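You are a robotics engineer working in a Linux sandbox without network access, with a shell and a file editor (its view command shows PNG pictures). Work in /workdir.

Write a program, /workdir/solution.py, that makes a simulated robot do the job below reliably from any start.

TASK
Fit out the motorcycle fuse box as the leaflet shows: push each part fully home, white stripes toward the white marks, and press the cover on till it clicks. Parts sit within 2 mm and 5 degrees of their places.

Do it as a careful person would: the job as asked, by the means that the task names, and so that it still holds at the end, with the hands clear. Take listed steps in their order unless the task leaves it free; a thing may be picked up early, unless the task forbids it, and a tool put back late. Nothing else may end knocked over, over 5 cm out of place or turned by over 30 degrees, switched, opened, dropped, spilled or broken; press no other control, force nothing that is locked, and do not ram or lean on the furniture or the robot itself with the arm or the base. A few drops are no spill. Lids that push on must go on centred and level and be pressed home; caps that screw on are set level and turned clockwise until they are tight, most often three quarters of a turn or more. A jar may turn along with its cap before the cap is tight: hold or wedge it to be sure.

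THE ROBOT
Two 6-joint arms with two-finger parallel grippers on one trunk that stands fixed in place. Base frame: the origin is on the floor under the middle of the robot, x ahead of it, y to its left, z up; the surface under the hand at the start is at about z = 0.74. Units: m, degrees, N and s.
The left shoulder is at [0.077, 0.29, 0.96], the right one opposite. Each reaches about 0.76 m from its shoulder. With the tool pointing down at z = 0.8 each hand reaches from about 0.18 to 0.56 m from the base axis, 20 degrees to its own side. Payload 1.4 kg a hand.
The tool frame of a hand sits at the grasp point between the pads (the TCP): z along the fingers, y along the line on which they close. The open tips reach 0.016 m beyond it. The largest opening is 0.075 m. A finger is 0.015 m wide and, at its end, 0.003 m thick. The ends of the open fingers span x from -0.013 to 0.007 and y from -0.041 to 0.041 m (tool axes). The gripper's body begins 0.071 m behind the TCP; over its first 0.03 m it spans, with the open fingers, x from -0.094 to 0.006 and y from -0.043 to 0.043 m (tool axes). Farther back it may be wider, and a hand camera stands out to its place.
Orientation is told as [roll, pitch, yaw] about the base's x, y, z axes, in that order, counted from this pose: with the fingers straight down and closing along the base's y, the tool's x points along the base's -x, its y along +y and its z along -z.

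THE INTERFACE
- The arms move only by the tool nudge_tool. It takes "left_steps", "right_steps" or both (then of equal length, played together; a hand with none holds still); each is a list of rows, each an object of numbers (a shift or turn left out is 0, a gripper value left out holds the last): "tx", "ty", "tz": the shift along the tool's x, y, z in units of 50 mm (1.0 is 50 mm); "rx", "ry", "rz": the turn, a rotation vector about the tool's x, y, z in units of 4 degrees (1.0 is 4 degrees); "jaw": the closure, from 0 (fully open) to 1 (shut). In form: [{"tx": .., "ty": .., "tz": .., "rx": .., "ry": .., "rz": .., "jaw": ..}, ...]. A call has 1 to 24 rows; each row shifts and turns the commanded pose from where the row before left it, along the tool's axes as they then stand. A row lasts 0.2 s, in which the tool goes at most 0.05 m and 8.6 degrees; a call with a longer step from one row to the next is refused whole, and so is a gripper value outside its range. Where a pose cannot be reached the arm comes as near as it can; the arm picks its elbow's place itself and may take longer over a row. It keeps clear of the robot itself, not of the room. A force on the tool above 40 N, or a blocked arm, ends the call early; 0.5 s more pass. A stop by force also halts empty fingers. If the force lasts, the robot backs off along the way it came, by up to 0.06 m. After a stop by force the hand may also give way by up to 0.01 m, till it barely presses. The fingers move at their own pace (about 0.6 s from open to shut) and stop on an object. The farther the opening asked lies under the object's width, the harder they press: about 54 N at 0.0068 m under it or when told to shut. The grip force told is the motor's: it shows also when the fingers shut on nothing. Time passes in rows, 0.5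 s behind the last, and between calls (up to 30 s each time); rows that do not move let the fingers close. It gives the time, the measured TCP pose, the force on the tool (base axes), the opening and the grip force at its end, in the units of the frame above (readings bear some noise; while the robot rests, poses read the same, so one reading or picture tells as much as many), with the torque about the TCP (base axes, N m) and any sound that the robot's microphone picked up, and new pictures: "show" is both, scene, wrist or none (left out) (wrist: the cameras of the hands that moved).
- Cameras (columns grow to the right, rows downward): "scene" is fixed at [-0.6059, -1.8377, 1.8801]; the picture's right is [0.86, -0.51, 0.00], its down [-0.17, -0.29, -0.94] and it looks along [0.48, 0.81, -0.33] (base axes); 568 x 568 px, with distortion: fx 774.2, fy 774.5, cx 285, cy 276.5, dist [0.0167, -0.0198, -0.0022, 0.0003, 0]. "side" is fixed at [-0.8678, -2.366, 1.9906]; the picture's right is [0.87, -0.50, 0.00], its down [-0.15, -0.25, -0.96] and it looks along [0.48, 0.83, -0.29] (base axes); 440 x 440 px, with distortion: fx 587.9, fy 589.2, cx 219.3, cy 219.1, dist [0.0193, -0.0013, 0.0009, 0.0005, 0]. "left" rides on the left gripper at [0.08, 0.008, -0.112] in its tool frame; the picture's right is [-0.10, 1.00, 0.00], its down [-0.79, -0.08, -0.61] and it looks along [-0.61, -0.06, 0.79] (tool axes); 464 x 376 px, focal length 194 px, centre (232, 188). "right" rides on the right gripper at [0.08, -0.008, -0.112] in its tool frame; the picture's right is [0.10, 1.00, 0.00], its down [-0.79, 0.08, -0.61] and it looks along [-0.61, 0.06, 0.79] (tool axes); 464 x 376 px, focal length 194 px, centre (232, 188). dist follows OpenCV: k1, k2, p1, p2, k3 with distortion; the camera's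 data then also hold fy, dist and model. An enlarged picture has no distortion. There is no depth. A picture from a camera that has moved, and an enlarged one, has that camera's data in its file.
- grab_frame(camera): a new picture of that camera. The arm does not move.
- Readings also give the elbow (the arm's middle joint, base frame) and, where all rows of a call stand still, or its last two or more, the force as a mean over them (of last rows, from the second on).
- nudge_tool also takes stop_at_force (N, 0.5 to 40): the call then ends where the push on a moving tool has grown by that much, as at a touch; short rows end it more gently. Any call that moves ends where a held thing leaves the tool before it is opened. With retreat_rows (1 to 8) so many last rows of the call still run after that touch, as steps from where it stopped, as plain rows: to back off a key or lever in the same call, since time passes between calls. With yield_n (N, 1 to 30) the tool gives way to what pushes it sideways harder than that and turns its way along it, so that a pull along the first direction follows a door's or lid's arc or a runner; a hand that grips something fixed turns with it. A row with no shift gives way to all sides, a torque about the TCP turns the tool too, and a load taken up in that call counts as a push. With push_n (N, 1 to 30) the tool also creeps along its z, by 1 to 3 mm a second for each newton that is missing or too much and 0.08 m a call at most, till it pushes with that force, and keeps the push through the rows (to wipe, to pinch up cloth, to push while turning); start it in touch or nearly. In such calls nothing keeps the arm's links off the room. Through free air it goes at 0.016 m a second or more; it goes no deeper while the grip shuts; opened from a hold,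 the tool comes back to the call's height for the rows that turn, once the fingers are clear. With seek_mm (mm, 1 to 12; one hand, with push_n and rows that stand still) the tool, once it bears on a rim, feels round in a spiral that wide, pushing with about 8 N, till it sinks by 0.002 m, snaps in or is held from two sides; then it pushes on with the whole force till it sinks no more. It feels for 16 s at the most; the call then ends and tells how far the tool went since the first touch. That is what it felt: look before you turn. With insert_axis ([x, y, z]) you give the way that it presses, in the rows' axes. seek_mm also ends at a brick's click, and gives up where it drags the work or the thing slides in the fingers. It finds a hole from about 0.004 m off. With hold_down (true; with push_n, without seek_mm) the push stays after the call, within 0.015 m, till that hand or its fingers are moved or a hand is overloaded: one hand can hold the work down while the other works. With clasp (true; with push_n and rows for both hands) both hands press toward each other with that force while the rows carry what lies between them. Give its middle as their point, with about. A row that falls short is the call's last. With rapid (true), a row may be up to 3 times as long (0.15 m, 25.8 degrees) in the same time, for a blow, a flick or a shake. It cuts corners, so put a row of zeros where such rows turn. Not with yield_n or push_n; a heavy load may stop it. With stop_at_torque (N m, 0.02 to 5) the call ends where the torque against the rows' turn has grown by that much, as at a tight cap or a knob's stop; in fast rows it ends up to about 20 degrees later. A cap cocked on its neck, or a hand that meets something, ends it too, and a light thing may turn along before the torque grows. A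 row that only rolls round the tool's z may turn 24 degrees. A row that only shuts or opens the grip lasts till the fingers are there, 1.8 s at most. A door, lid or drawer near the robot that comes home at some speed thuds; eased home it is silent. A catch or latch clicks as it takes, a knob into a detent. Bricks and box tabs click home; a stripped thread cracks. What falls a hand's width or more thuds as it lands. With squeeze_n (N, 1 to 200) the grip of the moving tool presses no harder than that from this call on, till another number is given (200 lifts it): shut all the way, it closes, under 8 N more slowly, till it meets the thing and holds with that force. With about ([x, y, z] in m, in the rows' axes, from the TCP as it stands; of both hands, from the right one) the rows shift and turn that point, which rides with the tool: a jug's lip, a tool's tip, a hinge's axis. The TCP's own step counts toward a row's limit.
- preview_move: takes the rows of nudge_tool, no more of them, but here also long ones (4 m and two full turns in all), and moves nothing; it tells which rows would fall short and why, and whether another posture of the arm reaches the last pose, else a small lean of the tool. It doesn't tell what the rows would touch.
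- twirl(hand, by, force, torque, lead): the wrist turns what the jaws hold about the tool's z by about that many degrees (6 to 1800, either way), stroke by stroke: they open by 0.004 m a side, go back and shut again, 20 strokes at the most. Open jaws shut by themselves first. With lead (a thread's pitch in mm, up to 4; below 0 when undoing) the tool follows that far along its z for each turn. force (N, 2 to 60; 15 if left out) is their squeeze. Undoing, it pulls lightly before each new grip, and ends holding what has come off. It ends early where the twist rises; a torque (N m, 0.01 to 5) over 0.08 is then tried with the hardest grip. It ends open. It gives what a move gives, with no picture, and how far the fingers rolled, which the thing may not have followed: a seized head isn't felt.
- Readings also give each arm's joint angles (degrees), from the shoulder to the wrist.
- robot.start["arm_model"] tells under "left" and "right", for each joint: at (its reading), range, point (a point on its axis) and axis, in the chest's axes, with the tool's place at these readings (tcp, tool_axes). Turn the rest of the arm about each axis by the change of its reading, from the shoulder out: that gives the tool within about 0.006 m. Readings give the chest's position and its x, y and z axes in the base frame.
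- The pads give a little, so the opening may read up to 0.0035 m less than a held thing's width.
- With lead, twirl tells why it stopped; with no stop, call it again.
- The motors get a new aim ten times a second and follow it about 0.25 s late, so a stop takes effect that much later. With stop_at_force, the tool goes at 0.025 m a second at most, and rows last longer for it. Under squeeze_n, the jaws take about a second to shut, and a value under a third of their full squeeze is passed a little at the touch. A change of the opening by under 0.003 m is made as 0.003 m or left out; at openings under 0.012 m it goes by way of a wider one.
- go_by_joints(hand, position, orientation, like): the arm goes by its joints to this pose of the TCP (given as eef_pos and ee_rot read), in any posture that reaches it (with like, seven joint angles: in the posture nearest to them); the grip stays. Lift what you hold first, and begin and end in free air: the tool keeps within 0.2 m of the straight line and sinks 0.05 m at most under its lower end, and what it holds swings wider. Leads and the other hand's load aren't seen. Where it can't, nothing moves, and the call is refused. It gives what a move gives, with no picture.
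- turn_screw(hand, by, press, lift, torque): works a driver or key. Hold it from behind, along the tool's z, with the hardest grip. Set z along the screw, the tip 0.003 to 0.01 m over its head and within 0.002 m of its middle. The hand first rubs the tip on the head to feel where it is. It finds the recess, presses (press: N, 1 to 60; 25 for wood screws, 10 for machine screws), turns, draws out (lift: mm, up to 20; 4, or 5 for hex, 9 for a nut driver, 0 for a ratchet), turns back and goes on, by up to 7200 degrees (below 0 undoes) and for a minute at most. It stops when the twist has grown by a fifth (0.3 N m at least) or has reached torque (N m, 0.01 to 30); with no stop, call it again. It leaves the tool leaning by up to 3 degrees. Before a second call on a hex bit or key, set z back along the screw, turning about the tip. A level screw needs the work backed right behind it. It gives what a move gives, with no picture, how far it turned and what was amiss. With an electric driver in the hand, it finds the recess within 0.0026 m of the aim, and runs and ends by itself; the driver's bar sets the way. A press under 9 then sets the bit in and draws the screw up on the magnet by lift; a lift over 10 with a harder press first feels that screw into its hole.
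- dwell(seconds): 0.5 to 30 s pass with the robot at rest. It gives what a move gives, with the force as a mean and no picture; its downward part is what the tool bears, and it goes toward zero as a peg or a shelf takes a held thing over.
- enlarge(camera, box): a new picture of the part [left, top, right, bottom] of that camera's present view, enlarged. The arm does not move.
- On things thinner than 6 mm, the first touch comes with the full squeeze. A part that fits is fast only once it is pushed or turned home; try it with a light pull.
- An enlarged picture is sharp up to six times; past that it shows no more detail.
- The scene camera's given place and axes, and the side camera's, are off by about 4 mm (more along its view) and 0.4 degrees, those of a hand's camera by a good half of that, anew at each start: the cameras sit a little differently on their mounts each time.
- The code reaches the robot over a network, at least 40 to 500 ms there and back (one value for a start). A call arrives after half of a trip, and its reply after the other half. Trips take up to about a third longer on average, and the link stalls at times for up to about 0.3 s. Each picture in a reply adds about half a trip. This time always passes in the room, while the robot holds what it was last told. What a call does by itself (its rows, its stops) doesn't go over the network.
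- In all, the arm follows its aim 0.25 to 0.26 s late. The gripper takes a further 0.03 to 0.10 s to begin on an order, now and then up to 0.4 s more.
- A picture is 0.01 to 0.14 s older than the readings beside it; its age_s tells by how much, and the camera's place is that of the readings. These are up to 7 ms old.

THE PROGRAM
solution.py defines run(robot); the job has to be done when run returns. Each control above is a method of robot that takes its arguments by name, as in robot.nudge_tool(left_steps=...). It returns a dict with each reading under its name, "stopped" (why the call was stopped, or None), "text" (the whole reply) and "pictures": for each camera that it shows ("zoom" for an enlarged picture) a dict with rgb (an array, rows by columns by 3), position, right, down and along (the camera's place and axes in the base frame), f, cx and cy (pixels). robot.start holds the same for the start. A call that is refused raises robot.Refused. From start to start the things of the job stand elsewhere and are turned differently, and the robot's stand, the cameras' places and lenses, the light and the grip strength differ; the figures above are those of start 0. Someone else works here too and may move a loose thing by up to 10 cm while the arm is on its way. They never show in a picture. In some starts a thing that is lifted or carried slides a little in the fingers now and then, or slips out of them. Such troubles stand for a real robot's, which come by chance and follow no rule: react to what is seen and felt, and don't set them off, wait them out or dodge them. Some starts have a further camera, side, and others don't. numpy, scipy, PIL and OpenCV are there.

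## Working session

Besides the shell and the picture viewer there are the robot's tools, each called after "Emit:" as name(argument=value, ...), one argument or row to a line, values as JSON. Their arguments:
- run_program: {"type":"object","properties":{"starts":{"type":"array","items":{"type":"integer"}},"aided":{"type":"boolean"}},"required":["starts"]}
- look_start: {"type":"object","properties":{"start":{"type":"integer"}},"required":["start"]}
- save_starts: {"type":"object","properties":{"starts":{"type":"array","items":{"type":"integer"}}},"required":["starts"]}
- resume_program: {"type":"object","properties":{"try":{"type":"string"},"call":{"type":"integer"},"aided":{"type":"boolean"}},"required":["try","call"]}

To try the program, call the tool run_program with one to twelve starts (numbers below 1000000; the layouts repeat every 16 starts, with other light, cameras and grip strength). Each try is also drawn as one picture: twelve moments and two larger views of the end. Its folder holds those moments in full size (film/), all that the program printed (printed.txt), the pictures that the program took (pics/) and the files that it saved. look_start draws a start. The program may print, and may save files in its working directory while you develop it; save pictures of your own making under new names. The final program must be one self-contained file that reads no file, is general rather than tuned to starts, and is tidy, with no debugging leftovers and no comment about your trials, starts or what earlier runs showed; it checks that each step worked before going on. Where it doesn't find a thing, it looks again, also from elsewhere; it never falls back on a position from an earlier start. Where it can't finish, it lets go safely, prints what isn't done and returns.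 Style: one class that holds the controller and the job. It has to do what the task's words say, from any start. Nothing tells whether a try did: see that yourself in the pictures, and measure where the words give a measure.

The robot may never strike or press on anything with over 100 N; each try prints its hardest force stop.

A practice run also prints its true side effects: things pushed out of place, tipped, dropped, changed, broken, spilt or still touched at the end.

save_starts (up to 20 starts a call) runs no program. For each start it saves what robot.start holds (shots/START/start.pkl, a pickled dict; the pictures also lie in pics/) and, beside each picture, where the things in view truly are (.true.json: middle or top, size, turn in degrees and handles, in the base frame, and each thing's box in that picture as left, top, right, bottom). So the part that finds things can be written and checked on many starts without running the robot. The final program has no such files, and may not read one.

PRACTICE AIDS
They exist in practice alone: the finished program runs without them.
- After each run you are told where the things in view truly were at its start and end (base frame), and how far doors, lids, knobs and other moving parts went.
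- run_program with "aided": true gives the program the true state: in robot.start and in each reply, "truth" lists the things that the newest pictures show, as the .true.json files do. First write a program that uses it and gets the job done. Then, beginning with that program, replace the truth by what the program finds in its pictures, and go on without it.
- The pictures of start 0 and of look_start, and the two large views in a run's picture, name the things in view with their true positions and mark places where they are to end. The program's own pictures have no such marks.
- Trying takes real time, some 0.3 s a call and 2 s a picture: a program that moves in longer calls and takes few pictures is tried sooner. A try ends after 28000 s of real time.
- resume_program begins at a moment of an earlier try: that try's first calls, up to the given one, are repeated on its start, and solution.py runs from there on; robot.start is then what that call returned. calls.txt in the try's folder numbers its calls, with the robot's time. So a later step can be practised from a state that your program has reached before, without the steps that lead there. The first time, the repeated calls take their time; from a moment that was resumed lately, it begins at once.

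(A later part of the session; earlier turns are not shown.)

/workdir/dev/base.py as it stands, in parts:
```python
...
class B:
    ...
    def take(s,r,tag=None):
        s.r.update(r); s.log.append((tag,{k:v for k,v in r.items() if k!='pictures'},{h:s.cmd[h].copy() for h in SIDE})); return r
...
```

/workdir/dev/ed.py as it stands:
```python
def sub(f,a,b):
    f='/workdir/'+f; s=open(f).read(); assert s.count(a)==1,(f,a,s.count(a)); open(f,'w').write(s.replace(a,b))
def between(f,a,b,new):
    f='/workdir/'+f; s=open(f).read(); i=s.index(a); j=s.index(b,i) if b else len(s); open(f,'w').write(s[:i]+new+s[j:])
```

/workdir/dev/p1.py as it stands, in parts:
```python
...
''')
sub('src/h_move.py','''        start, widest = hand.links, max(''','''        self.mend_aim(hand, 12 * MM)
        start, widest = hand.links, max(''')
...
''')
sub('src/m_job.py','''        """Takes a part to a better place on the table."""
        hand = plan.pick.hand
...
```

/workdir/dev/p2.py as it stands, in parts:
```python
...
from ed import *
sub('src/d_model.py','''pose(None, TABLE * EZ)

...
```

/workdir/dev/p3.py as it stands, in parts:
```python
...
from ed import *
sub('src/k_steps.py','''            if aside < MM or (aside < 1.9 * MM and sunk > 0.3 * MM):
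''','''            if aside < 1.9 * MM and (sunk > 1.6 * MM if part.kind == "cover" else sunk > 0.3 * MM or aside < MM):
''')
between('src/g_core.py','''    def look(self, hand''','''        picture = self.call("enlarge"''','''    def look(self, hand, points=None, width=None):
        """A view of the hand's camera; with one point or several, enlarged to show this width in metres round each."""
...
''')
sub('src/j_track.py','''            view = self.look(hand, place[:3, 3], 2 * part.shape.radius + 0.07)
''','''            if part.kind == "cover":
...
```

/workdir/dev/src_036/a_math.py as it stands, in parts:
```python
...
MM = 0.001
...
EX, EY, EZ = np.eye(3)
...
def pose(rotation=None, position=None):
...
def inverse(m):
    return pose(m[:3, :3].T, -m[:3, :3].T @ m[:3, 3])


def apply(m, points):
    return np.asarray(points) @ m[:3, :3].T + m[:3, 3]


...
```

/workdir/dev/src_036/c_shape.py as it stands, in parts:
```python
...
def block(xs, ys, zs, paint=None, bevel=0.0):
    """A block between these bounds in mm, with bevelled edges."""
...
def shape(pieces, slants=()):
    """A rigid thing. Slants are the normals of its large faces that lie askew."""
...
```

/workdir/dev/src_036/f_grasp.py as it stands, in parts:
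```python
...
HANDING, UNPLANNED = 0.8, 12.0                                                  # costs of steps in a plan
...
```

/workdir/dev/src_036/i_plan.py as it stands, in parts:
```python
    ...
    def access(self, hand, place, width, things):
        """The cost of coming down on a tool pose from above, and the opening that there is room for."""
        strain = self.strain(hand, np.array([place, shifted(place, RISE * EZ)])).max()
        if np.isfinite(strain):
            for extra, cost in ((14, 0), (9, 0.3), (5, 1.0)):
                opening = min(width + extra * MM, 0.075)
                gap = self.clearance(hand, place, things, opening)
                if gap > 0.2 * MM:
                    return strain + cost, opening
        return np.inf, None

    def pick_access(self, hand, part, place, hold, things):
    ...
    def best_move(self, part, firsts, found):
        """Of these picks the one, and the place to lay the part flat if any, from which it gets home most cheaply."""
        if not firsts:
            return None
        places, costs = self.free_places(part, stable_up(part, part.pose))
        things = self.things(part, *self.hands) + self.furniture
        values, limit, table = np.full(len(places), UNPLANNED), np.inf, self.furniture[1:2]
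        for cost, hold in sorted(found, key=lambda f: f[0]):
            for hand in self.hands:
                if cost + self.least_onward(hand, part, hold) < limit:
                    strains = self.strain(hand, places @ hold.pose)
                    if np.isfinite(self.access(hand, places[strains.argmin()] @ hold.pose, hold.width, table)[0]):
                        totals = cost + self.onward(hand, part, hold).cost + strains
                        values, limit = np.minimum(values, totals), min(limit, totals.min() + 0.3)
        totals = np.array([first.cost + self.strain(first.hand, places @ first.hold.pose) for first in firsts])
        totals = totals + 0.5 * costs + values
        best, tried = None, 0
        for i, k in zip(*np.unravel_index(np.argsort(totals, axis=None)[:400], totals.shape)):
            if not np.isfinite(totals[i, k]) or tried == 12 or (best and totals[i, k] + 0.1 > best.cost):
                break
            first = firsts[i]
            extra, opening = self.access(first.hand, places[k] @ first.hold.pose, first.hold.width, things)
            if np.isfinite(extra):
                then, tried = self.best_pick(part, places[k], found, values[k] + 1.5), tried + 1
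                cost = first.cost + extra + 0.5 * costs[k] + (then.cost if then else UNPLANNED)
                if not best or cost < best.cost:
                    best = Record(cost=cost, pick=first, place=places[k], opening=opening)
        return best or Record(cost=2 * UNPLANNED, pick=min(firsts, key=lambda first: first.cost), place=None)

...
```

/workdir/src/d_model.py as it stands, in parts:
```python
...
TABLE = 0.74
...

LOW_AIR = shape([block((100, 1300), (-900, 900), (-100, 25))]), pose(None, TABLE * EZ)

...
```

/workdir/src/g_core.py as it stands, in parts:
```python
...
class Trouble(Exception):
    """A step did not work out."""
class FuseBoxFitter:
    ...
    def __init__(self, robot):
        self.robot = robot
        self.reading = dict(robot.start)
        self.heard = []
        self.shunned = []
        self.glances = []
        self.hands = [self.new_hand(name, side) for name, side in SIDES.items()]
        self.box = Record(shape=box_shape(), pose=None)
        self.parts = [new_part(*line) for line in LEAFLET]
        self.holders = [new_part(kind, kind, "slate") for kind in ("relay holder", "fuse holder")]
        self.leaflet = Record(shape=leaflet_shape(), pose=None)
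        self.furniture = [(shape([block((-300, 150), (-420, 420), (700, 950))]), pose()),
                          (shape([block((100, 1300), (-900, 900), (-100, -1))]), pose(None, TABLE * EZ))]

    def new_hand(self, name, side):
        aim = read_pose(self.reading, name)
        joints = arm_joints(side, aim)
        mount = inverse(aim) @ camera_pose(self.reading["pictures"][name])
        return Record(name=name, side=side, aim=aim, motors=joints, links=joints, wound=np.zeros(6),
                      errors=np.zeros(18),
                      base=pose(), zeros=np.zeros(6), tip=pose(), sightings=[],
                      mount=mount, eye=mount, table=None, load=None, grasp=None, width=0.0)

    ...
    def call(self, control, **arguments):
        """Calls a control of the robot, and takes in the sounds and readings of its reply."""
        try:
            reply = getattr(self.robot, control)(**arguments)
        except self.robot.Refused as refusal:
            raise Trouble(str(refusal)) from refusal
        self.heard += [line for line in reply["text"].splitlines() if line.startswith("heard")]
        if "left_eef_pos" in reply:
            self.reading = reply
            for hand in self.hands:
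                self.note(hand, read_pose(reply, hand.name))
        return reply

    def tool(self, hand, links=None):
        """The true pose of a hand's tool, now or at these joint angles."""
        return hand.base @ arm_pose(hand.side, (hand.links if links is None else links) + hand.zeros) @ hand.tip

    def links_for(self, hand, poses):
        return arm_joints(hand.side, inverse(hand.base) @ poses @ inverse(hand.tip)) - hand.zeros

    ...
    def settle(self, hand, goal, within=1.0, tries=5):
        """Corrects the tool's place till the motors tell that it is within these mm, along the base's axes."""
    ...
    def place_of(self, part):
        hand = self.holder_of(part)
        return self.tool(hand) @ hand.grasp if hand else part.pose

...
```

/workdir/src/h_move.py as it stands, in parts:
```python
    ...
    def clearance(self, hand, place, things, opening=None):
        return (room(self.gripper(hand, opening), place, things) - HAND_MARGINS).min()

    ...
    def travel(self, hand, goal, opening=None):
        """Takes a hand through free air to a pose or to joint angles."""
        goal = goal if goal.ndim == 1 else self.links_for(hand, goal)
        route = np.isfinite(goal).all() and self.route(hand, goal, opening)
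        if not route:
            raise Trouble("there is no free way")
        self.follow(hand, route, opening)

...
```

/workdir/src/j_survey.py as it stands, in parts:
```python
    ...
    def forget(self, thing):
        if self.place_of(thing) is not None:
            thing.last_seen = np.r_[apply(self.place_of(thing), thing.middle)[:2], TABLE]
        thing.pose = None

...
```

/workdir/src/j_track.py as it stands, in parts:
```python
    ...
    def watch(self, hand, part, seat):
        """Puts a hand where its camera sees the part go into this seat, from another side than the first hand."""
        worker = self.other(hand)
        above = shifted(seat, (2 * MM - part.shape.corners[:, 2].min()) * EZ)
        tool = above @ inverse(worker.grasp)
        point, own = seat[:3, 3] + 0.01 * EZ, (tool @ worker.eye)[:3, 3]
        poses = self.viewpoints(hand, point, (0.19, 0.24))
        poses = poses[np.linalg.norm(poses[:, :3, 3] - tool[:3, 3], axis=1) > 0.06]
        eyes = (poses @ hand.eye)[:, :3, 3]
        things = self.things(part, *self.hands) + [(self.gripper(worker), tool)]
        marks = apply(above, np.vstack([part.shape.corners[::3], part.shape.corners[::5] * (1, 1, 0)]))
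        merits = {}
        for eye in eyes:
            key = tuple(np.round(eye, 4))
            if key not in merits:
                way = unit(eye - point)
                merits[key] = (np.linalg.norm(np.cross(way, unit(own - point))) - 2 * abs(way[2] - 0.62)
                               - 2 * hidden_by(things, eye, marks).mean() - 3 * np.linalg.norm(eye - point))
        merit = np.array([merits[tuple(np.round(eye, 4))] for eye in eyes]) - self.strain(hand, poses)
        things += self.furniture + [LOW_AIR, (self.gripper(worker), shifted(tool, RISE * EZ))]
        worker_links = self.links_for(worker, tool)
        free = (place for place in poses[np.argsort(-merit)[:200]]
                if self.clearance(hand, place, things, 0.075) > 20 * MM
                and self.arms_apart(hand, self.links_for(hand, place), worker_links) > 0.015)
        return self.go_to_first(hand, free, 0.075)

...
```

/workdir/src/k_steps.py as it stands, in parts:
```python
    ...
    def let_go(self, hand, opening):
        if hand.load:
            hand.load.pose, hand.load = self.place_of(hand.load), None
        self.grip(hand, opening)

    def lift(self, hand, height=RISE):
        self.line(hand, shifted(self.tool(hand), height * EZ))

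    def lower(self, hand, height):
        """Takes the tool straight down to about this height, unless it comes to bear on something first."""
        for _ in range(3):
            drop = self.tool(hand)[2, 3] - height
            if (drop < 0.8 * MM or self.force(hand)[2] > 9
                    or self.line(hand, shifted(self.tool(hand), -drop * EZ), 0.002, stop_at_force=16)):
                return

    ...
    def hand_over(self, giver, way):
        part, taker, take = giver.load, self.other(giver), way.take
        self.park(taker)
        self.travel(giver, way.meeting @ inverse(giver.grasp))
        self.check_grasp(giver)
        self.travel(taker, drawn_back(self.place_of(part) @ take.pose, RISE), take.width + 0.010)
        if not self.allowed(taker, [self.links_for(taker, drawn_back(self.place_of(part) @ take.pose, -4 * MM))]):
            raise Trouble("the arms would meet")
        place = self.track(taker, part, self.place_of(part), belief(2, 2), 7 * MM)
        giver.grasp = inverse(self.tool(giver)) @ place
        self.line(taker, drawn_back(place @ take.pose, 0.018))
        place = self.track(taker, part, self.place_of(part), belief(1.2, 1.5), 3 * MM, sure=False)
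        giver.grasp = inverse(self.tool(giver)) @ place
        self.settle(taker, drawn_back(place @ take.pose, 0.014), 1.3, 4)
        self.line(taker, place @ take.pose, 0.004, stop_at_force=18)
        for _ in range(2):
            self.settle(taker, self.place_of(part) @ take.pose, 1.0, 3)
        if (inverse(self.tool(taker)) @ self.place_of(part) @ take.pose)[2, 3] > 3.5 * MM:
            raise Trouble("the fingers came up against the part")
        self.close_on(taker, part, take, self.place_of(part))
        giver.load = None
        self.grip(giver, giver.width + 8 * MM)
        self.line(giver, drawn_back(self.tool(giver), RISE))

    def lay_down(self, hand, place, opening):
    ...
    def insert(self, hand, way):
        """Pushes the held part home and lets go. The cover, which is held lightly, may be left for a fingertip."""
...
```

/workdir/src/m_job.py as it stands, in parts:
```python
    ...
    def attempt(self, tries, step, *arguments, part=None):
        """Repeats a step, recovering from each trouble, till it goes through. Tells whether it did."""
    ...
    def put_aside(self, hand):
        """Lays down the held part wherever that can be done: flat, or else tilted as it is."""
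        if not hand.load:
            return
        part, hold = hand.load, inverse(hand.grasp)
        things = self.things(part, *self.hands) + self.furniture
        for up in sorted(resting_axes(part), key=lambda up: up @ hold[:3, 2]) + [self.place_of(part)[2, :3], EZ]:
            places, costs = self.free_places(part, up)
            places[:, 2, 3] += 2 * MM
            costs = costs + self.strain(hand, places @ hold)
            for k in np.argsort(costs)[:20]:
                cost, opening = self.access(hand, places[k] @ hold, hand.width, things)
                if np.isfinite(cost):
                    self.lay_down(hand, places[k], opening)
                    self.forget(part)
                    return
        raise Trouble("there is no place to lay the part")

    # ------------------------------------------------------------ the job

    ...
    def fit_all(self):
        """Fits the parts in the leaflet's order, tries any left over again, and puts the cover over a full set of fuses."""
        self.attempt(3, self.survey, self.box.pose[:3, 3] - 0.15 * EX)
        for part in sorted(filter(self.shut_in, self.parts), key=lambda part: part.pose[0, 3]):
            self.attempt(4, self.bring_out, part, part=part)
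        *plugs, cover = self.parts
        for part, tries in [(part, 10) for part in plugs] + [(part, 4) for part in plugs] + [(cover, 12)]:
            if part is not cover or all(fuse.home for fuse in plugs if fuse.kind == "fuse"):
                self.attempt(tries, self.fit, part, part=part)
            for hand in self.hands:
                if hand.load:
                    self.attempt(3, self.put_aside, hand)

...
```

```bash
cd /workdir; cat > dev/p5.py <<'E'
import sys; sys.path.insert(0,'dev')
from ed import *
sub('src/i_plan.py','''                if gap > 0.2 * MM:
                    return strain + cost, opening
''','''                if gap > 0.2 * MM:
                    cramp = max(0, 1 - self.clearance(hand, place, [TRUNK], opening) / 0.025)
                    return strain + cost + 2 * cramp, opening
''')
sub('src/d_model.py','''LOW_AIR = shape(''','''TRUNK = shape([block((-300, 150), (-420, 420), (700, 950))]), pose()
BENCH = shape([block((100, 1300), (-900, 900), (-100, -1))]), pose(None, TABLE * EZ)
LOW_AIR = shape(''')
between('src/g_core.py','''        self.furniture = [(shape''','''
    def new_hand''','''        self.furniture = [TRUNK, BENCH]
''')
sub('src/i_plan.py','''        values, limit, table = np.full(len(places), UNPLANNED), np.inf, self.furniture[1:2]
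''','''        values, limit = np.full(len(places), UNPLANNED), np.inf
''')
sub('src/i_plan.py','''hold.width, table)[0]''','''hold.width, [BENCH])[0]''')
sub('src/h_move.py','''        route = np.isfinite(goal).all() and self.route(hand, goal, opening)
        if not route:
''','''        if not np.isfinite(goal).all():
            raise Trouble("out of reach")
        route = self.route(hand, goal, opening)
        if not route:
            self.shunned += [(hand, goal)] * 2
''')
sub('src/k_steps.py','''            self.settle(taker, self.place_of(part) @ take.pose, 1.0, 3)
        if (inverse(self.tool(taker)) @ self.place_of(part) @ take.pose)[2, 3] > 3.5 * MM:
            raise Trouble("the fingers came up against the part")
''','''            self.settle(taker, self.place_of(part) @ take.pose, 1.0, 3)
            if (inverse(self.tool(taker)) @ self.place_of(part) @ take.pose)[2, 3] > 4 * MM:
                raise Trouble("the fingers came up against something")
''')
sub('src/j_track.py','''self.links_for(hand, place), worker_links) > 0.015)''','''self.links_for(hand, place), worker_links) > 0.024)''')
between('src/m_job.py','''            for k in np.argsort(costs)[:20]:''','''    # ------------------------------------------------------------ the job''','''            ways = [(*self.access(hand, places[k] @ hold, hand.width, things), k) for k in np.argsort(costs)[:20]]
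            cost, opening, k = min(ways, key=lambda way: way[0] + costs[way[2]], default=(np.inf, None, None))
            if np.isfinite(cost):
                self.lay_down(hand, places[k], opening)
                return self.forget(part)
        raise Trouble("there is no place to lay the part")

    def set_down(self, hand):
        """Lowers the held part straight down till it bears on something, and lets go."""
        part = hand.load
        if part:
            self.lower(hand, self.tool(hand)[2, 3] + TABLE - apply(self.place_of(part), part.shape.corners)[:, 2].min())
            self.let_go(hand, hand.width + 8 * MM)
            self.forget(part)
            self.lift(hand)

    def empty_hands(self):
        """Lays down whatever a hand still holds: on a free spot, or else just where it is."""
        for hand in self.hands:
            if hand.load and not self.attempt(4, self.put_aside, hand):
                self.attempt(3, self.set_down, hand)

''')
sub('src/m_job.py','''            self.attempt(4, self.bring_out, part, part=part)
''','''            self.attempt(5, self.bring_out, part, part=part)
            self.empty_hands()
''')
sub('src/m_job.py','''            for hand in self.hands:
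                if hand.load:
                    self.attempt(3, self.put_aside, hand)
''','''            self.empty_hands()
''')
E
python3 dev/p5.py; for s in 129 131 135; do echo "== $s"; awk '/^> insert/{b=""} {if($0!~/settle|place_o/) b=b"\n"$0} /TROUBLE.*(go down|out of reach)/{print b}' runs/037_start$s/trace.txt | cut -c1-200; done | head -120
```

```text
== 129

> insert @518 left c[0 1 0] z[0.4 0 -0.9] a122 p[-4  0 32] 0.4 [-23 53 -24 36 8 -22]
  over [-1.6 0.7 27.4 -0.4 0.9 0.3]
  over [-1.3 -1.6 10.9 -0.4 0.3 -0.4]
  over [-0.7 -1 12.8 0.3 0.3 0]
  over [-0.5 0.5 10.6 0.3 0.2 0.2]
  over [2 0.1 9.2 0.7 -0.5 0.6]
  over [-1 1.4 9.3 -0.7 0.2 -0.9]
  over [-1.8 0.2 14 -0.2 0.1 -0.2]
  over [-1.7 0 9.3 0 -0.2 0.2]
  bear 14 [-2 0 15] [-2.5 0.3 7.3 0 -0.2]
  bear 18 [-3 1 18] [-2 0.2 7.6 -0.1 -0.3]
  bear 22 [-4 2 21] [-2.5 0.4 6.4 0 -0.1]
  bear 26 [-5 2 26] [-5.1 0.4 3.8 0.3 0.6]
  bear 30 [-4 1 27] [-8.2 1.8 -2 0.5 1.1]
  bear 34 [-2 1 35] [-10.8 2.4 -5.9 0.6 1.3]
  bear 38 [-5 2 38] [-10.5 2.3 -5.6 0.7 1.5]
  call 566 row 2 (left hand): the force on the tool passed its limit at 44 N (the readings are from after the stop); the commanded pose is now the measured one  [-1 1 15] 27.0
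  bear 3 [-2 1 -1] [-0.2 0.1 5.9 0.3 -0.9]
  over [-0.1 0.2 5.3 0.6 -1.2 0.2]
!! TROUBLE @570 start relay it does not go down fit/carry_on/insert

> insert @1170 right c[0 1 0] z[0.4 0 -0.9] a6 p[-6  1 27] 6.9 [35 58 -32 45 -14 34]
  over [2.6 -2.1 27.4 0.3 -1.5 -1.8]
  over [-0.2 -0.1 7.6 1.4 -0.3 -0.2]
  over [-0.5 0.1 5.3 0.8 -4.1 -0.9]
  bear 14 [-1 0 15] [-2.2 0.6 4 0.7 -4]
  bear 18 [-4 -2 16] [-2.4 1.1 3.2 0.5 -3.6]
  bear 22 [-3 -2 22] [-4.6 0.4 -0.5 0.4 -3.2]
  bear 26 [-3 -2 26] [-6.3 -0.9 -2.5 0.2 -2.9]
  bear 30 [-1 0 28] [-8.3 -1.5 -6.3 -0.1 -2.5]
  bear 34 [-2 -2 32] [-9.8 -2.3 -9.4 -0.2 -2.2]
  bear 38 [0 0 39] [-11.3 -3.3 -11.4 -0.4 -2]
  call 1195 row 2 (right hand): the force on the tool passed its limit at 42 N (the readings are from after the stop); the commanded pose is now the measured one  [0 0 17] 4.3
  bear 3 [1 1 1] [-3 1.1 3.7 0.7 -4.1]
  over [-2 0.3 3.1 -1 -8.2 -1.5]
!! TROUBLE @1199 yellow fuse it does not go down fit/carry_on/insert
== 131

> insert @978 right c[0 1 0] z[0.4 0 -0.9] a55 p[-4  0 22] 0.8 [25 59 -32 41 -9 26]
  over [0.8 0.1 28.6 0.8 -0.7 0.3]
  over [0.4 0.3 7.5 -0.4 -0.7 0.3]
  over [-0.1 0.2 5.8 -0.5 -1 0.2]
  bear 14 [0 0 14] [0.1 0.1 4.1 -0.5 -1.2]
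  bear 18 [-4 -2 11] [0.8 0.5 5.1 -0.4 -1.3]
  call 1002  ['right hand out of reach, approached as far as the arm can: row 1 (row 1: the arm would meet the other arm; short by 0.007 m and 1.0 degrees)'] [-3 -2 12] 4.4
  bear 3 [1 1 7] [0.8 0.4 5.6 -0.5 -1.2]
  bear 3 [0 0 1] [0.9 0.4 6.9 -0.4 -1.3]
  over [0.1 0.3 4.5 -0.2 -1.2 0]
!! TROUBLE @1007 green fuse it does not go down fit/carry_on/insert

> insert @1112 right c[0 -1 0] z[-0.4 0 -0.9] a68 p[ 4  1 22] 0.7 [22 55 -25 37 -8 22]
  over [-0.2 -3.1 27.5 1.7 -0.1 -0.7]
  over [0.4 2.2 7.3 -0.4 -0.2 0.8]
  over [-0.5 -0.5 7.3 -0.7 0.1 1.2]
  over [1.3 0.4 4.1 -0.6 -0.2 1.3]
  call 1134  ['right hand out of reach, approached as far as the arm can: row 1 (row 1: the arm would meet the other arm; short by 0.003 m and 0.0 degrees)'] [0 1 10] 4.4
  bear 3 [-5 -1 -1] [2.4 0.9 5.4 0.6 -0.8]
  over [1.7 0.6 3.5 -2.5 -0.7 2.9]
!! TROUBLE @1138 blue fuse it does not go down fit/carry_on/insert
== 135

> insert @857 right c[0 1 0] z[0.4 0 -0.9] a21 p[-7  0 25] 2.4 [30 52 -19 39 -13 30]
  over [2.7 1.4 28.3 -0.1 -3.5 0.9]
  over [0.6 -0.6 9.3 -0.4 -1.7 0.8]
  over [1.2 -0.2 6.3 -3 -2.9 0.8]
  bear 14 [-5 -2 13] [0 -0.3 4.4 -2.9 -2.8]
  bear 18 [-4 -1 18] [-3.4 -0.3 1.6 -2.8 -2.1]
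  bear 22 [-2 -1 21] [-4.8 -0.6 -1 -2.8 -1.8]
  bear 26 [-3 -1 26] [-6.6 -1.5 -3.8 -3 -1.4]
  bear 30 [0 0 28] [-8.8 -2.7 -7.4 -3.3 -0.9]
  bear 34 [0 0 34] [-10.7 -3.3 -9.8 -3.4 -0.6]
  bear 38 [0 0 39] [-11.2 -3.6 -10.7 -3.4 -0.6]
  call 882 row 3 (right hand): the force on the tool passed its limit at 44 N (the readings are from after the stop); the commanded pose is now the measured one  [0 0 13] 4.1
  bear 3 [-1 0 1] [-2.8 0.1 1.5 -2.8 -2.4]
  over [-2.6 0.6 2.5 -2.8 -2.3 2.3]
!! TROUBLE @886 blue fuse it does not go down fit/carry_on/insert

> insert @890 right c[0.1 1 0] z[0.2 0 -1] a28 p[-6 -1 25] 2.3 [28 64 -42 60 -6 35]
  over [1.6 0 28.2 1 -5.7 -1.5]
!! TROUBLE @898 blue fuse out of reach fit/carry_on/insert/enter/aim_over/line
```

```bash
cd /workdir && cat mk && ./mk && wc -l solution.py && python -c "import ast;ast.parse(open('solution.py').read())" && ls && ls src dev | head -120 && df -h . | tail -1
```

```text
#!/bin/bash
# ./mk [extra files]  -> solution.py
cat src/*.py "$@" > solution.py && python3 -m py_compile solution.py
2186 solution.py
__pycache__
dev
mk
pics
runs
shots
solution.py
src
start0
dev:
ba.py
base.py
boxm.py
dbg.py
e1.py
e10.py
e11.py
e12.py
e13.py
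e14.py
e15.py
e16.py
e17.py
e18.py
e19.py
e2.py
e20.py
e21.py
e22.py
e23.py
e24.py
e3.py
e4.py
e5.py
e6.py
e7.py
e8.py
e9.py
ed.py
h1.py
h2.py
h3.py
kin.py
mo.py
mock.py
mont.py
out
p1.py
p2.py
p3.py
p4.py
p5.py
partm.py
seat.py
snaps.py
src_036
src_old1
st.py
sv.py
t1.py
t10.py
t11.py
t12.py
t13.py
t14.py
t15.py
t16.py
t17.py
t18.py
t19.py
t2.py
t20.py
t21.py
t22.py
t23.py
t24.py
t25.py
t26.py
t27.py
t3.py
t30.py
t31.py
t32.py
t33.py
t34.py
t35.py
t36.py
t4.py
t40.py
t41.py
t42.py
t5.py
t50.py
t51.py
t52.py
t53.py
t54.py
t55.py
t56.py
t57.py
t58.py
t59.py
t6.py
t60.py
t61.py
t62.py
t7.py
t8.py
t9.py
u.py

src:
a_math.py
b_arm.py
c_shape.py
d_model.py
e_edge.py
e_paint.py
f_grasp.py
g_core.py
h_move.py
i_plan.py
j_survey.py
j_track.py
k_steps.py
m_job.py
/dev/vda        252G  9.6G   72G  12% /
```

```bash
cd /workdir && wc -l src/*.py && cat src/a_math.py src/b_arm.py src/c_shape.py src/d_model.py
```

```text
    75 src/a_math.py
    79 src/b_arm.py
    90 src/c_shape.py
   119 src/d_model.py
   216 src/e_edge.py
    69 src/e_paint.py
   131 src/f_grasp.py
   271 src/g_core.py
   176 src/h_move.py
   270 src/i_plan.py
   158 src/j_survey.py
   110 src/j_track.py
   205 src/k_steps.py
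   217 src/m_job.py
  2186 total
import contextlib
import functools
import itertools
from types import SimpleNamespace as Record

import cv2
import numpy as np
from scipy.spatial import ConvexHull
from scipy.spatial.transform import Rotation

MM = 0.001
DEG = np.pi / 180
EX, EY, EZ = np.eye(3)


# ---------------------------------------------------------------- poses

def turn(vector):
    """Rotation matrix of a rotation vector."""
    return cv2.Rodrigues(np.asarray(vector, float))[0]


def turn_of(matrix):
    """Rotation vector of a rotation matrix or pose."""
    return Rotation.from_matrix(matrix[:3, :3]).as_rotvec()


def pose(rotation=None, position=None):
    out = np.eye(4)
    if rotation is not None:
        out[:3, :3] = rotation
    if position is not None:
        out[:3, 3] = position
    return out


def inverse(m):
    return pose(m[:3, :3].T, -m[:3, :3].T @ m[:3, 3])


def apply(m, points):
    return np.asarray(points) @ m[:3, :3].T + m[:3, 3]


def shifted(m, shift):
    return pose(m[:3, :3], m[:3, 3] + shift)


def nudged(m, twist):
    """The pose shifted by twist[:3] and turned about its own origin by twist[3:]."""
    return pose(turn(twist[3:]) @ m[:3, :3], m[:3, 3] + twist[:3])


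def twist_to(a, b):
    """The twist with which nudged(a, twist) is b."""
    return np.r_[b[:3, 3] - a[:3, 3], turn_of(b[:3, :3] @ a[:3, :3].T)]


def apart(a, b):
    """Distance and angle between two poses."""
    twist = twist_to(a, b)
    return np.linalg.norm(twist[:3]), np.linalg.norm(twist[3:])


def unit(vector):
    vector = np.asarray(vector, float)
    return vector / (np.linalg.norm(vector, axis=-1, keepdims=True) + 1e-12)


def frame(y_axis, z_axis):
    """Rotation matrix with these y and z axes."""
    z_axis = unit(z_axis)
    x_axis = unit(np.cross(y_axis, z_axis))
    return np.array([x_axis, np.cross(z_axis, x_axis), z_axis]).T



# ---------------------------------------------------------------- the arms

SIDES = {"left": 1, "right": -1}
LIMITS = np.array([[-148, -88, -58, -88, -88, -118], [148, 118, 85, 88, 88, 118]]) * DEG
LINKS = [((0, 0, 0), EZ), ((0.02, 0, 0), EY), ((0, 0, 0.264), EY), ((0.245, 0, 0.06), EY),
         ((0.074, 0, 0), EZ), ((0, 0, 0), EX)]
FLANGE = pose(np.array([[0, 0, 1], [0, 1, 0], [-1, 0, 0]]), (0.1663, 0, -0.044))
FINGERS_DOWN = np.diag([-1.0, 1.0, -1.0])
PARKED = np.array([35, 5, 5, 70, 0, 0]) * DEG
STOPS = LIMITS + np.array([[-1.7, -1.7, -14, -1.7, -1.7, -1.7], [1.7] * 6]) * DEG
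SLACK = np.array([0.16, 0.35, 0.12, 0.58, 0.56, 0.54]) * DEG        # how far a link trails its command
GIVE = np.array([0.28, 0.2, 0.2, 1.5, 4.5, 3.0]) * DEG              # how far a link yields to 1 N m
PLAY = np.array([0.13, 0.08, 0.02, 0.05, 0.05, 0.05]) * DEG         # how far a link trails its motor

# How large an arm's errors may be: the shift and turn of its base, its joints' zeros, the shift and turn of its tool.
ARM_DOUBTS = np.r_[np.full(3, 25 * MM), np.array([0.15, 0.15, 0.1, 3, 0.8, 0.8, 3, 2, 2]) * DEG,
                   np.full(3, 1.5 * MM), np.full(3, 0.25 * DEG)]


def shoulder(side):
    return np.array([0.06, 0.3 * side, 0.96])


def arm_chain(side, joints):
    """The tool's pose, and a point and the direction of each joint's axis."""
    rotation, point, points, axes = np.eye(3), shoulder(side), [], []
    for (offset, axis), angle in zip(LINKS, joints):
        point = point + rotation @ offset
        points.append(point)
        axes.append(rotation @ axis)
        rotation = rotation @ turn(axis * angle)
    return pose(rotation, point) @ FLANGE, np.array(points), np.array(axes)


def arm_pose(side, joints):
    return arm_chain(side, joints)[0]


def arm_joints(side, poses):
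    """Joint angles, elbow up, for one tool pose or a stack of them; not-a-number where the arm is too short."""
    x, y, z, place = (np.moveaxis(poses[..., :3, k], -1, 0) for k in range(4))
    wrist = ((place - 0.1663 * z - 0.044 * x).T - shoulder(side)).T
    swing = np.arctan2(wrist[1], wrist[0])
    cos, sin = np.cos(swing), np.sin(swing)
    pitch = np.arctan2(-z[2], cos * z[0] + sin * z[1])
    yaw = np.arcsin(np.clip(cos * z[1] - sin * z[0], -1, 1))
    normal = np.array([cos * np.sin(pitch), sin * np.sin(pitch), np.cos(pitch)])
    roll = np.arctan2((normal * y).sum(axis=0), -(normal * x).sum(axis=0))
    out = np.hypot(wrist[0], wrist[1]) - 0.02 - 0.074 * np.cos(pitch)
    up = wrist[2] + 0.074 * np.sin(pitch)
    upper, fore = 0.264, np.hypot(0.245, 0.06)
    bend = (out ** 2 + up ** 2 - upper ** 2 - fore ** 2) / (2 * upper * fore)
    bend = np.where(np.abs(bend) <= 1, np.arccos(np.clip(bend, -1, 1)), np.nan)
    lean = np.arctan2(out, up) - np.arctan2(fore * np.sin(bend), upper + fore * np.cos(bend))
    elbow = bend - np.arctan2(0.245, 0.06)
    return np.stack([swing, lean, elbow, pitch - lean - elbow, yaw, roll], axis=-1)


def read_pose(reading, name):
    angles = Rotation.from_euler("xyz", reading[name + "_ee_rot"], degrees=True)
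    return pose(angles.as_matrix() @ FINGERS_DOWN, reading[name + "_eef_pos"])


def camera_pose(picture):
    axes = np.array([picture["right"], picture["down"], picture["along"]]).T
    return pose(Rotation.from_matrix(axes).as_matrix(), picture["position"])


def rows_between(a, b):
    """The row of nudge_tool that takes the commanded pose from a to b."""
    step = inverse(a) @ b
    values = np.r_[step[:3, 3] / 0.05, turn_of(step) / (4 * DEG)]
    return dict(zip(("tx", "ty", "tz", "rx", "ry", "rz"), map(float, values)))


def jaw_for(opening):
    return float(np.clip(1 - opening / 0.075, 0, 1))

# ---------------------------------------------------------------- shapes, made of convex pieces

def piece(points, paint=None):
    """A convex solid, or a flat patch, from its corners in mm. Only painted pieces are looked for."""
    points = np.unique(np.round(np.array(points, float), 6), axis=0) * MM
    planes = None
    if np.ptp(points, axis=0).min() > 1e-6:
        planes = np.unique(np.round(ConvexHull(points).equations, 7), axis=0)
    return Record(points=points, planes=planes, paint=paint)


def block(xs, ys, zs, paint=None, bevel=0.0):
    """A block between these bounds in mm, with bevelled edges."""
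    points = []
    for ends in itertools.product((0, 1), repeat=3):
        corner = np.array([bounds[end] for bounds, end in zip((xs, ys, zs), ends)], float)
        inward = bevel * (1 - 2 * np.array(ends))
        points += [corner + inward * (1 - axis) for axis in np.eye(3)]
    return piece(points, paint)


def around(middle, size):
    return middle - size / 2, middle + size / 2


def drum(rings, paint=None, middle=(0, 0), sides=40):
    """A solid of revolution about z from its (radius, height) rings in mm."""
    angles = np.arange(sides) * 2 * np.pi / sides
    return piece([(middle[0] + r * np.cos(a), middle[1] + r * np.sin(a), z)
                  for r, z in rings for a in angles], paint)


def shape(pieces, slants=()):
    """A rigid thing. Slants are the normals of its large faces that lie askew."""
    solids = [p for p in pieces if p.planes is not None]
    corners = np.vstack([p.points for p in solids])
    middle = (corners.min(axis=0) + corners.max(axis=0)) / 2
    return Record(pieces=pieces, solids=solids, points=np.vstack([p.points for p in pieces]),
                  planes=np.vstack([p.planes for p in solids]), corners=corners,
                  first_planes=np.cumsum([0] + [len(p.planes) for p in solids[:-1]]),
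                  first_corners=np.cumsum([0] + [len(p.points) for p in solids[:-1]]),
                  axes=unit([EX, EY, EZ, *slants]), middle=middle,
                  radius=np.linalg.norm(corners - middle, axis=1).max())


def gaps(a, place_a, b, place_b):
    """For each solid of shape a (rows) and of shape b (columns), a distance that they are at least apart."""
    axes_a, axes_b = a.axes @ place_a[:3, :3].T, b.axes @ place_b[:3, :3].T
    u, v = axes_a[:4, None], axes_b[:4]
    across = (u[..., [1, 2, 0]] * v[..., [2, 0, 1]] - u[..., [2, 0, 1]] * v[..., [1, 2, 0]]).reshape(-1, 3)
    lengths = np.sqrt((across ** 2).sum(axis=1))
    axes = np.vstack([axes_a, axes_b, across[lengths > 0.05] / lengths[lengths > 0.05, None]])
    spans = []
    for body, place in ((a, place_a), (b, place_b)):
        along = apply(place, body.corners) @ axes.T
        spans.append([edge.reduceat(along, body.first_corners) for edge in (np.minimum, np.maximum)])
    (low_a, high_a), (low_b, high_b) = spans
    return np.maximum(low_a[:, None] - high_b, low_b - high_a[:, None]).max(axis=2)


def room(body, place, things):
    """How far each solid of a shape is at least from the (shape, pose) pairs, up to 0.1 m."""
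    least, middle = np.full(len(body.solids), 0.1), apply(place, body.middle)
    for other, other_place in things:
        if np.linalg.norm(apply(other_place, other.middle) - middle) < body.radius + other.radius + 0.03:
            least = np.minimum(least, gaps(body, place, other, other_place).min(axis=1))
    return least


def ray_spans(body, eye, points):
    """Where rays from the eye (0) through the points (1) enter and leave each solid of a shape."""
    start = body.planes[:, :3] @ eye + body.planes[:, 3]
    slope = (points - eye) @ body.planes[:, :3].T
    slope[np.abs(slope) < 1e-12] = 1e-12
    meet = -start / slope
    enter = np.maximum.reduceat(np.where(slope < 0, meet, -9.0), body.first_planes, axis=1)
    leave = np.minimum.reduceat(np.where(slope > 0, meet, 9.0), body.first_planes, axis=1)
    return enter, leave


def hidden_by(things, eye, points):
    """Which points are hidden from the eye by any of the (shape, pose) pairs."""
    hidden, near = np.zeros(len(points), bool), 0.03 / np.linalg.norm(points - eye, axis=1)[:, None]
    for body, place in things:
        back = inverse(place)
        enter, leave = ray_spans(body, apply(back, eye), apply(back, points))
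        hidden |= ((enter < leave) & (enter < 0.998) & (enter > near)).any(axis=1)
    return hidden



# ---------------------------------------------------------------- the things of the job, in mm
#
# The box's frame lies on the table, with the fuse strip along y and the white marks toward -x.
# A part's frame lies in the middle of its underside and has the box's axes when the part sits home.

TABLE = 0.74
SOCKET_TOP = 34
STRIP_X = -42
KEYED = ("module", "relay", "flasher")
FUSE_COLOURS = ("red", "green", "blue", "orange", "yellow", "purple")

# The colour steps, inside minus outside, that the outline of each paint may make. Others may step any way.
CONTRAST = {paint: np.array(steps, np.float32).reshape(-1, 3).T for paint, steps in {
    "light": (0.33, 0.33, 0.33), "slot": (-0.33, -0.33, -0.33), "black": (-0.33, -0.33, -0.33),
    "white": (0.4, 0.3, 0.25), "brown": [(0.6, -1.1, 0.1), (1, -0.7, -0.2)], "red": (0.7, -0.5, -0.3),
    "green": (-0.6, 0.7, -0.2), "blue": (-0.55, -0.1, 0.65), "orange": (0.65, -0.1, -0.6),
    "yellow": (0.4, 0.35, -0.75), "purple": (0.25, -0.75, 0.5), "slate": (-0.7, -0.3, 0.4),
    "clear": [(-1.3, 0, 1.4), (0.3, 0.33, 0.37)], "paper": [(-1, 0, 1.2), (0.4, 0.4, 0.4)]}.items()}

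# Blades as (x, y, whether the blade's width runs along x).
BLADES = {"module": [(2, y, True) for y in (17, 9, 1, -16)],
          "diode": [(0, y, True) for y in (5, -5)],
          "relay": [(8, 0, False), (-7, 0, True), (0, 8.5, True), (0, -8.5, True)],
          "flasher": [(6, 0, False), (-5, 0, True)],
          "fuse": [(x, 0, True) for x in (4.6, -4.6)]}

# The leaflet's order: name, kind, paint, and the middle of the socket.
LEAFLET = [("ignition module", "module", "blue", 62, 40), ("diode", "diode", "brown", 62, -50),
           ("start relay", "relay", "black", 10, 75), ("lights relay", "relay", "black", 10, 25),
           ("fan relay", "relay", "black", 10, -25), ("flasher", "flasher", "can", 10, -75),
           *((colour + " fuse", "fuse", colour, STRIP_X, 65 - 26 * i) for i, colour in enumerate(FUSE_COLOURS)),
           ("cover", "cover", "clear", STRIP_X, 0)]


def blades(kind, width, length):
    sections = ((0, width, 0.8), (1.5 - length, width, 0.8), (-length, width - 1.6, 0.3))
    return [piece([(x + a * (wide if along else thick), y + b * (thick if along else wide), z)
                   for z, wide, thick in sections for a in (-0.5, 0.5) for b in (-0.5, 0.5)], "metal")
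            for x, y, along in BLADES[kind]]


def stripe(face, top):
    return block((face - 0.4, face + 4), (-8, 8), (top - 8, top + 0.4), "white")


def part_shape(kind, paint):
    if kind == "module":
        return shape([block((-12, 12), (-27, 27), (0, 42), paint, 2), stripe(-12, 42), *blades(kind, 6.3, 10)])
    if kind == "diode":
        return shape([block((-6.5, 6.5), (-10, 10), (0, 17), paint, 1), *blades(kind, 6.3, 8)])
    if kind == "relay":
        return shape([block((-14, 14), (-14, 14), (0, 26), paint, 1.5), stripe(-14, 26), *blades(kind, 6.3, 10)])
    if kind == "flasher":
        return shape([drum([(15, 5), (15, 32.5), (13.5, 34)], paint), stripe(-14.8, 34),
                      drum([(15.1, 0), (15.1, 5)], "black"), *blades(kind, 6.3, 10.2)])
    if kind == "fuse":
        return shape([block((-9.15, 9.15), (-2.3, 2.3), (0, 10.9), paint, 0.4),
                      block((-9.55, 9.55), (-2.7, 2.7), (10.4, 12.4), paint, 0.4), *blades(kind, 5.2, 6.8)])
    if kind == "cover":
        return shape([block((-17.5, 17.5), (-79.5, 79.5), (-8, 16), paint)])
    length, width = {"fuse holder": (160, 130), "relay holder": (140, 170)}[kind]
    return shape([block(around(0, length), around(0, width), (0, 16), paint)])


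def leaflet_shape():
    """The board, with the middle of its lower edge at the origin, and its stand."""
    return shape([piece([(x + behind, y, z) for x, z in ((0, 2), (134, 265)) for y in (-210, 210) for behind in (0, 3)], "paper"),
                  piece([(x, y, z) for x, z in ((8, 0), (134, 250), (193, 0)) for y in (-170, 170)])], [(-0.89, 0, 0.45)])


def box_shape():
    level = (SOCKET_TOP, SOCKET_TOP)
    sizes = {"module": (26.3, 56.3), "diode": (16.3, 22.3), "relay": (30.3, 30.3), "flasher": (32.3, 32.3),
             "cover": (28.3, 152.3)}
    pieces = [block((-79.7, 83.7), (-99.8, 99.8), (2.8, 22.1), "black", 2.9),
              block((-86.3, 92.6), (-124.7, 124.7), (0, 2.8), "metal"),
              block(around(STRIP_X, 36), (-80, 80), (22, 26)),
              block((43, 58), (-140, -100), (0, 20)), block((52, 80), (-151, -128), (0, 20)),
              block((75, 150), (-154, -137), (0, 20)), block((147, 181), (-164, -132), (0, 22)),
              *(block(around(x, 11), around(y, 11), (0, 7)) for x in (-78, 84) for y in (-115, 115))]
    for _, kind, _, x, y in LEAFLET:
        if kind in sizes:
            xs, ys = around(x, sizes[kind][0]), around(y, sizes[kind][1])
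            pieces += [block(xs, ys, level, "light"), block(xs, ys, (22, SOCKET_TOP - 0.05))]
        wide, thick = (7.2, 2.6) if kind == "fuse" else (8.3, 2.8)
        pieces += [block(around(x + dx, wide if along else thick), around(y + dy, thick if along else wide),
                         level, "slot") for dx, dy, along in BLADES.get(kind, ())]
    return shape(pieces)


TRUNK = shape([block((-300, 150), (-420, 420), (700, 950))]), pose()
BENCH = shape([block((100, 1300), (-900, 900), (-100, -1))]), pose(None, TABLE * EZ)
LOW_AIR = shape([block((100, 1300), (-900, 900), (-100, 25))]), pose(None, TABLE * EZ)

# The back right corner of the bench, from the box. Tall things stand there, so the hands stay out of it.
CLUTTER = shape([piece([(x, y, z) for x, y in ((200, -304), (228, -460), (290, -560), (430, -560), (430, -262))
                        for z in (0, 230)])], [(-0.18, 0.98, 0), (-0.98, -0.18, 0)])


@functools.lru_cache(maxsize=None)
def hand_shape(side, opening):
    """A gripper in its tool frame, at an opening in mm. Its first two solids are the fingertips."""
    inner = opening / 2
    sections = [[(6.9, 0, 14.8), (-3.9, 0, 14.8), (7, 2.8, 15.8), (-2.9, 2.8, 15.8), (-16.6, 0, 0),
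                 (7, 0, -13.5), (7.5, 7.8, -13.5), (-25, 0, -13.5), (-22, 4, -13.5)],
                [(7, 0, -13), (7.5, 7.8, -13), (-27, 0, -13), (-27, 7.8, -13),
                 (7, 0, -31.4), (7.5, 15, -31.4), (-42.5, 0, -31.4), (-42.5, 15, -31.4)],
                [(7, 0, -31), (7.5, 15, -31), (-42.5, 0, -31), (-42.5, 15, -31),
                 (7, 0, -58), (7.5, 25, -58), (-90, 0, -58), (-90, 25, -58)]]
    fingers = [piece([(x, way * (inner + y), z) for x, y, z in section], None if k else "black")
               for k, section in enumerate(sections) for way in (1, -1)]
    wide = max(43, inner + 26)
    camera = apply(pose(turn(-38 * DEG * EY), (87, 8 * side, -121.5)), block(*[(-12, 12)] * 3).points / MM)
    body = [block((-95, 8), (-wide, wide), (-85, -56)), block((-74, -14), (-30, 30), (-200, -85), bevel=14),
            piece(camera), block((-20, 80), (-14, 14), (-135, -112))]
    return shape(fingers + body, [(-0.79, 0, 0.62), (0.62, 0, 0.79), (-0.5, 0, 0.87),
                                  (0, 0.98, 0.17), (0, -0.98, 0.17)])
```

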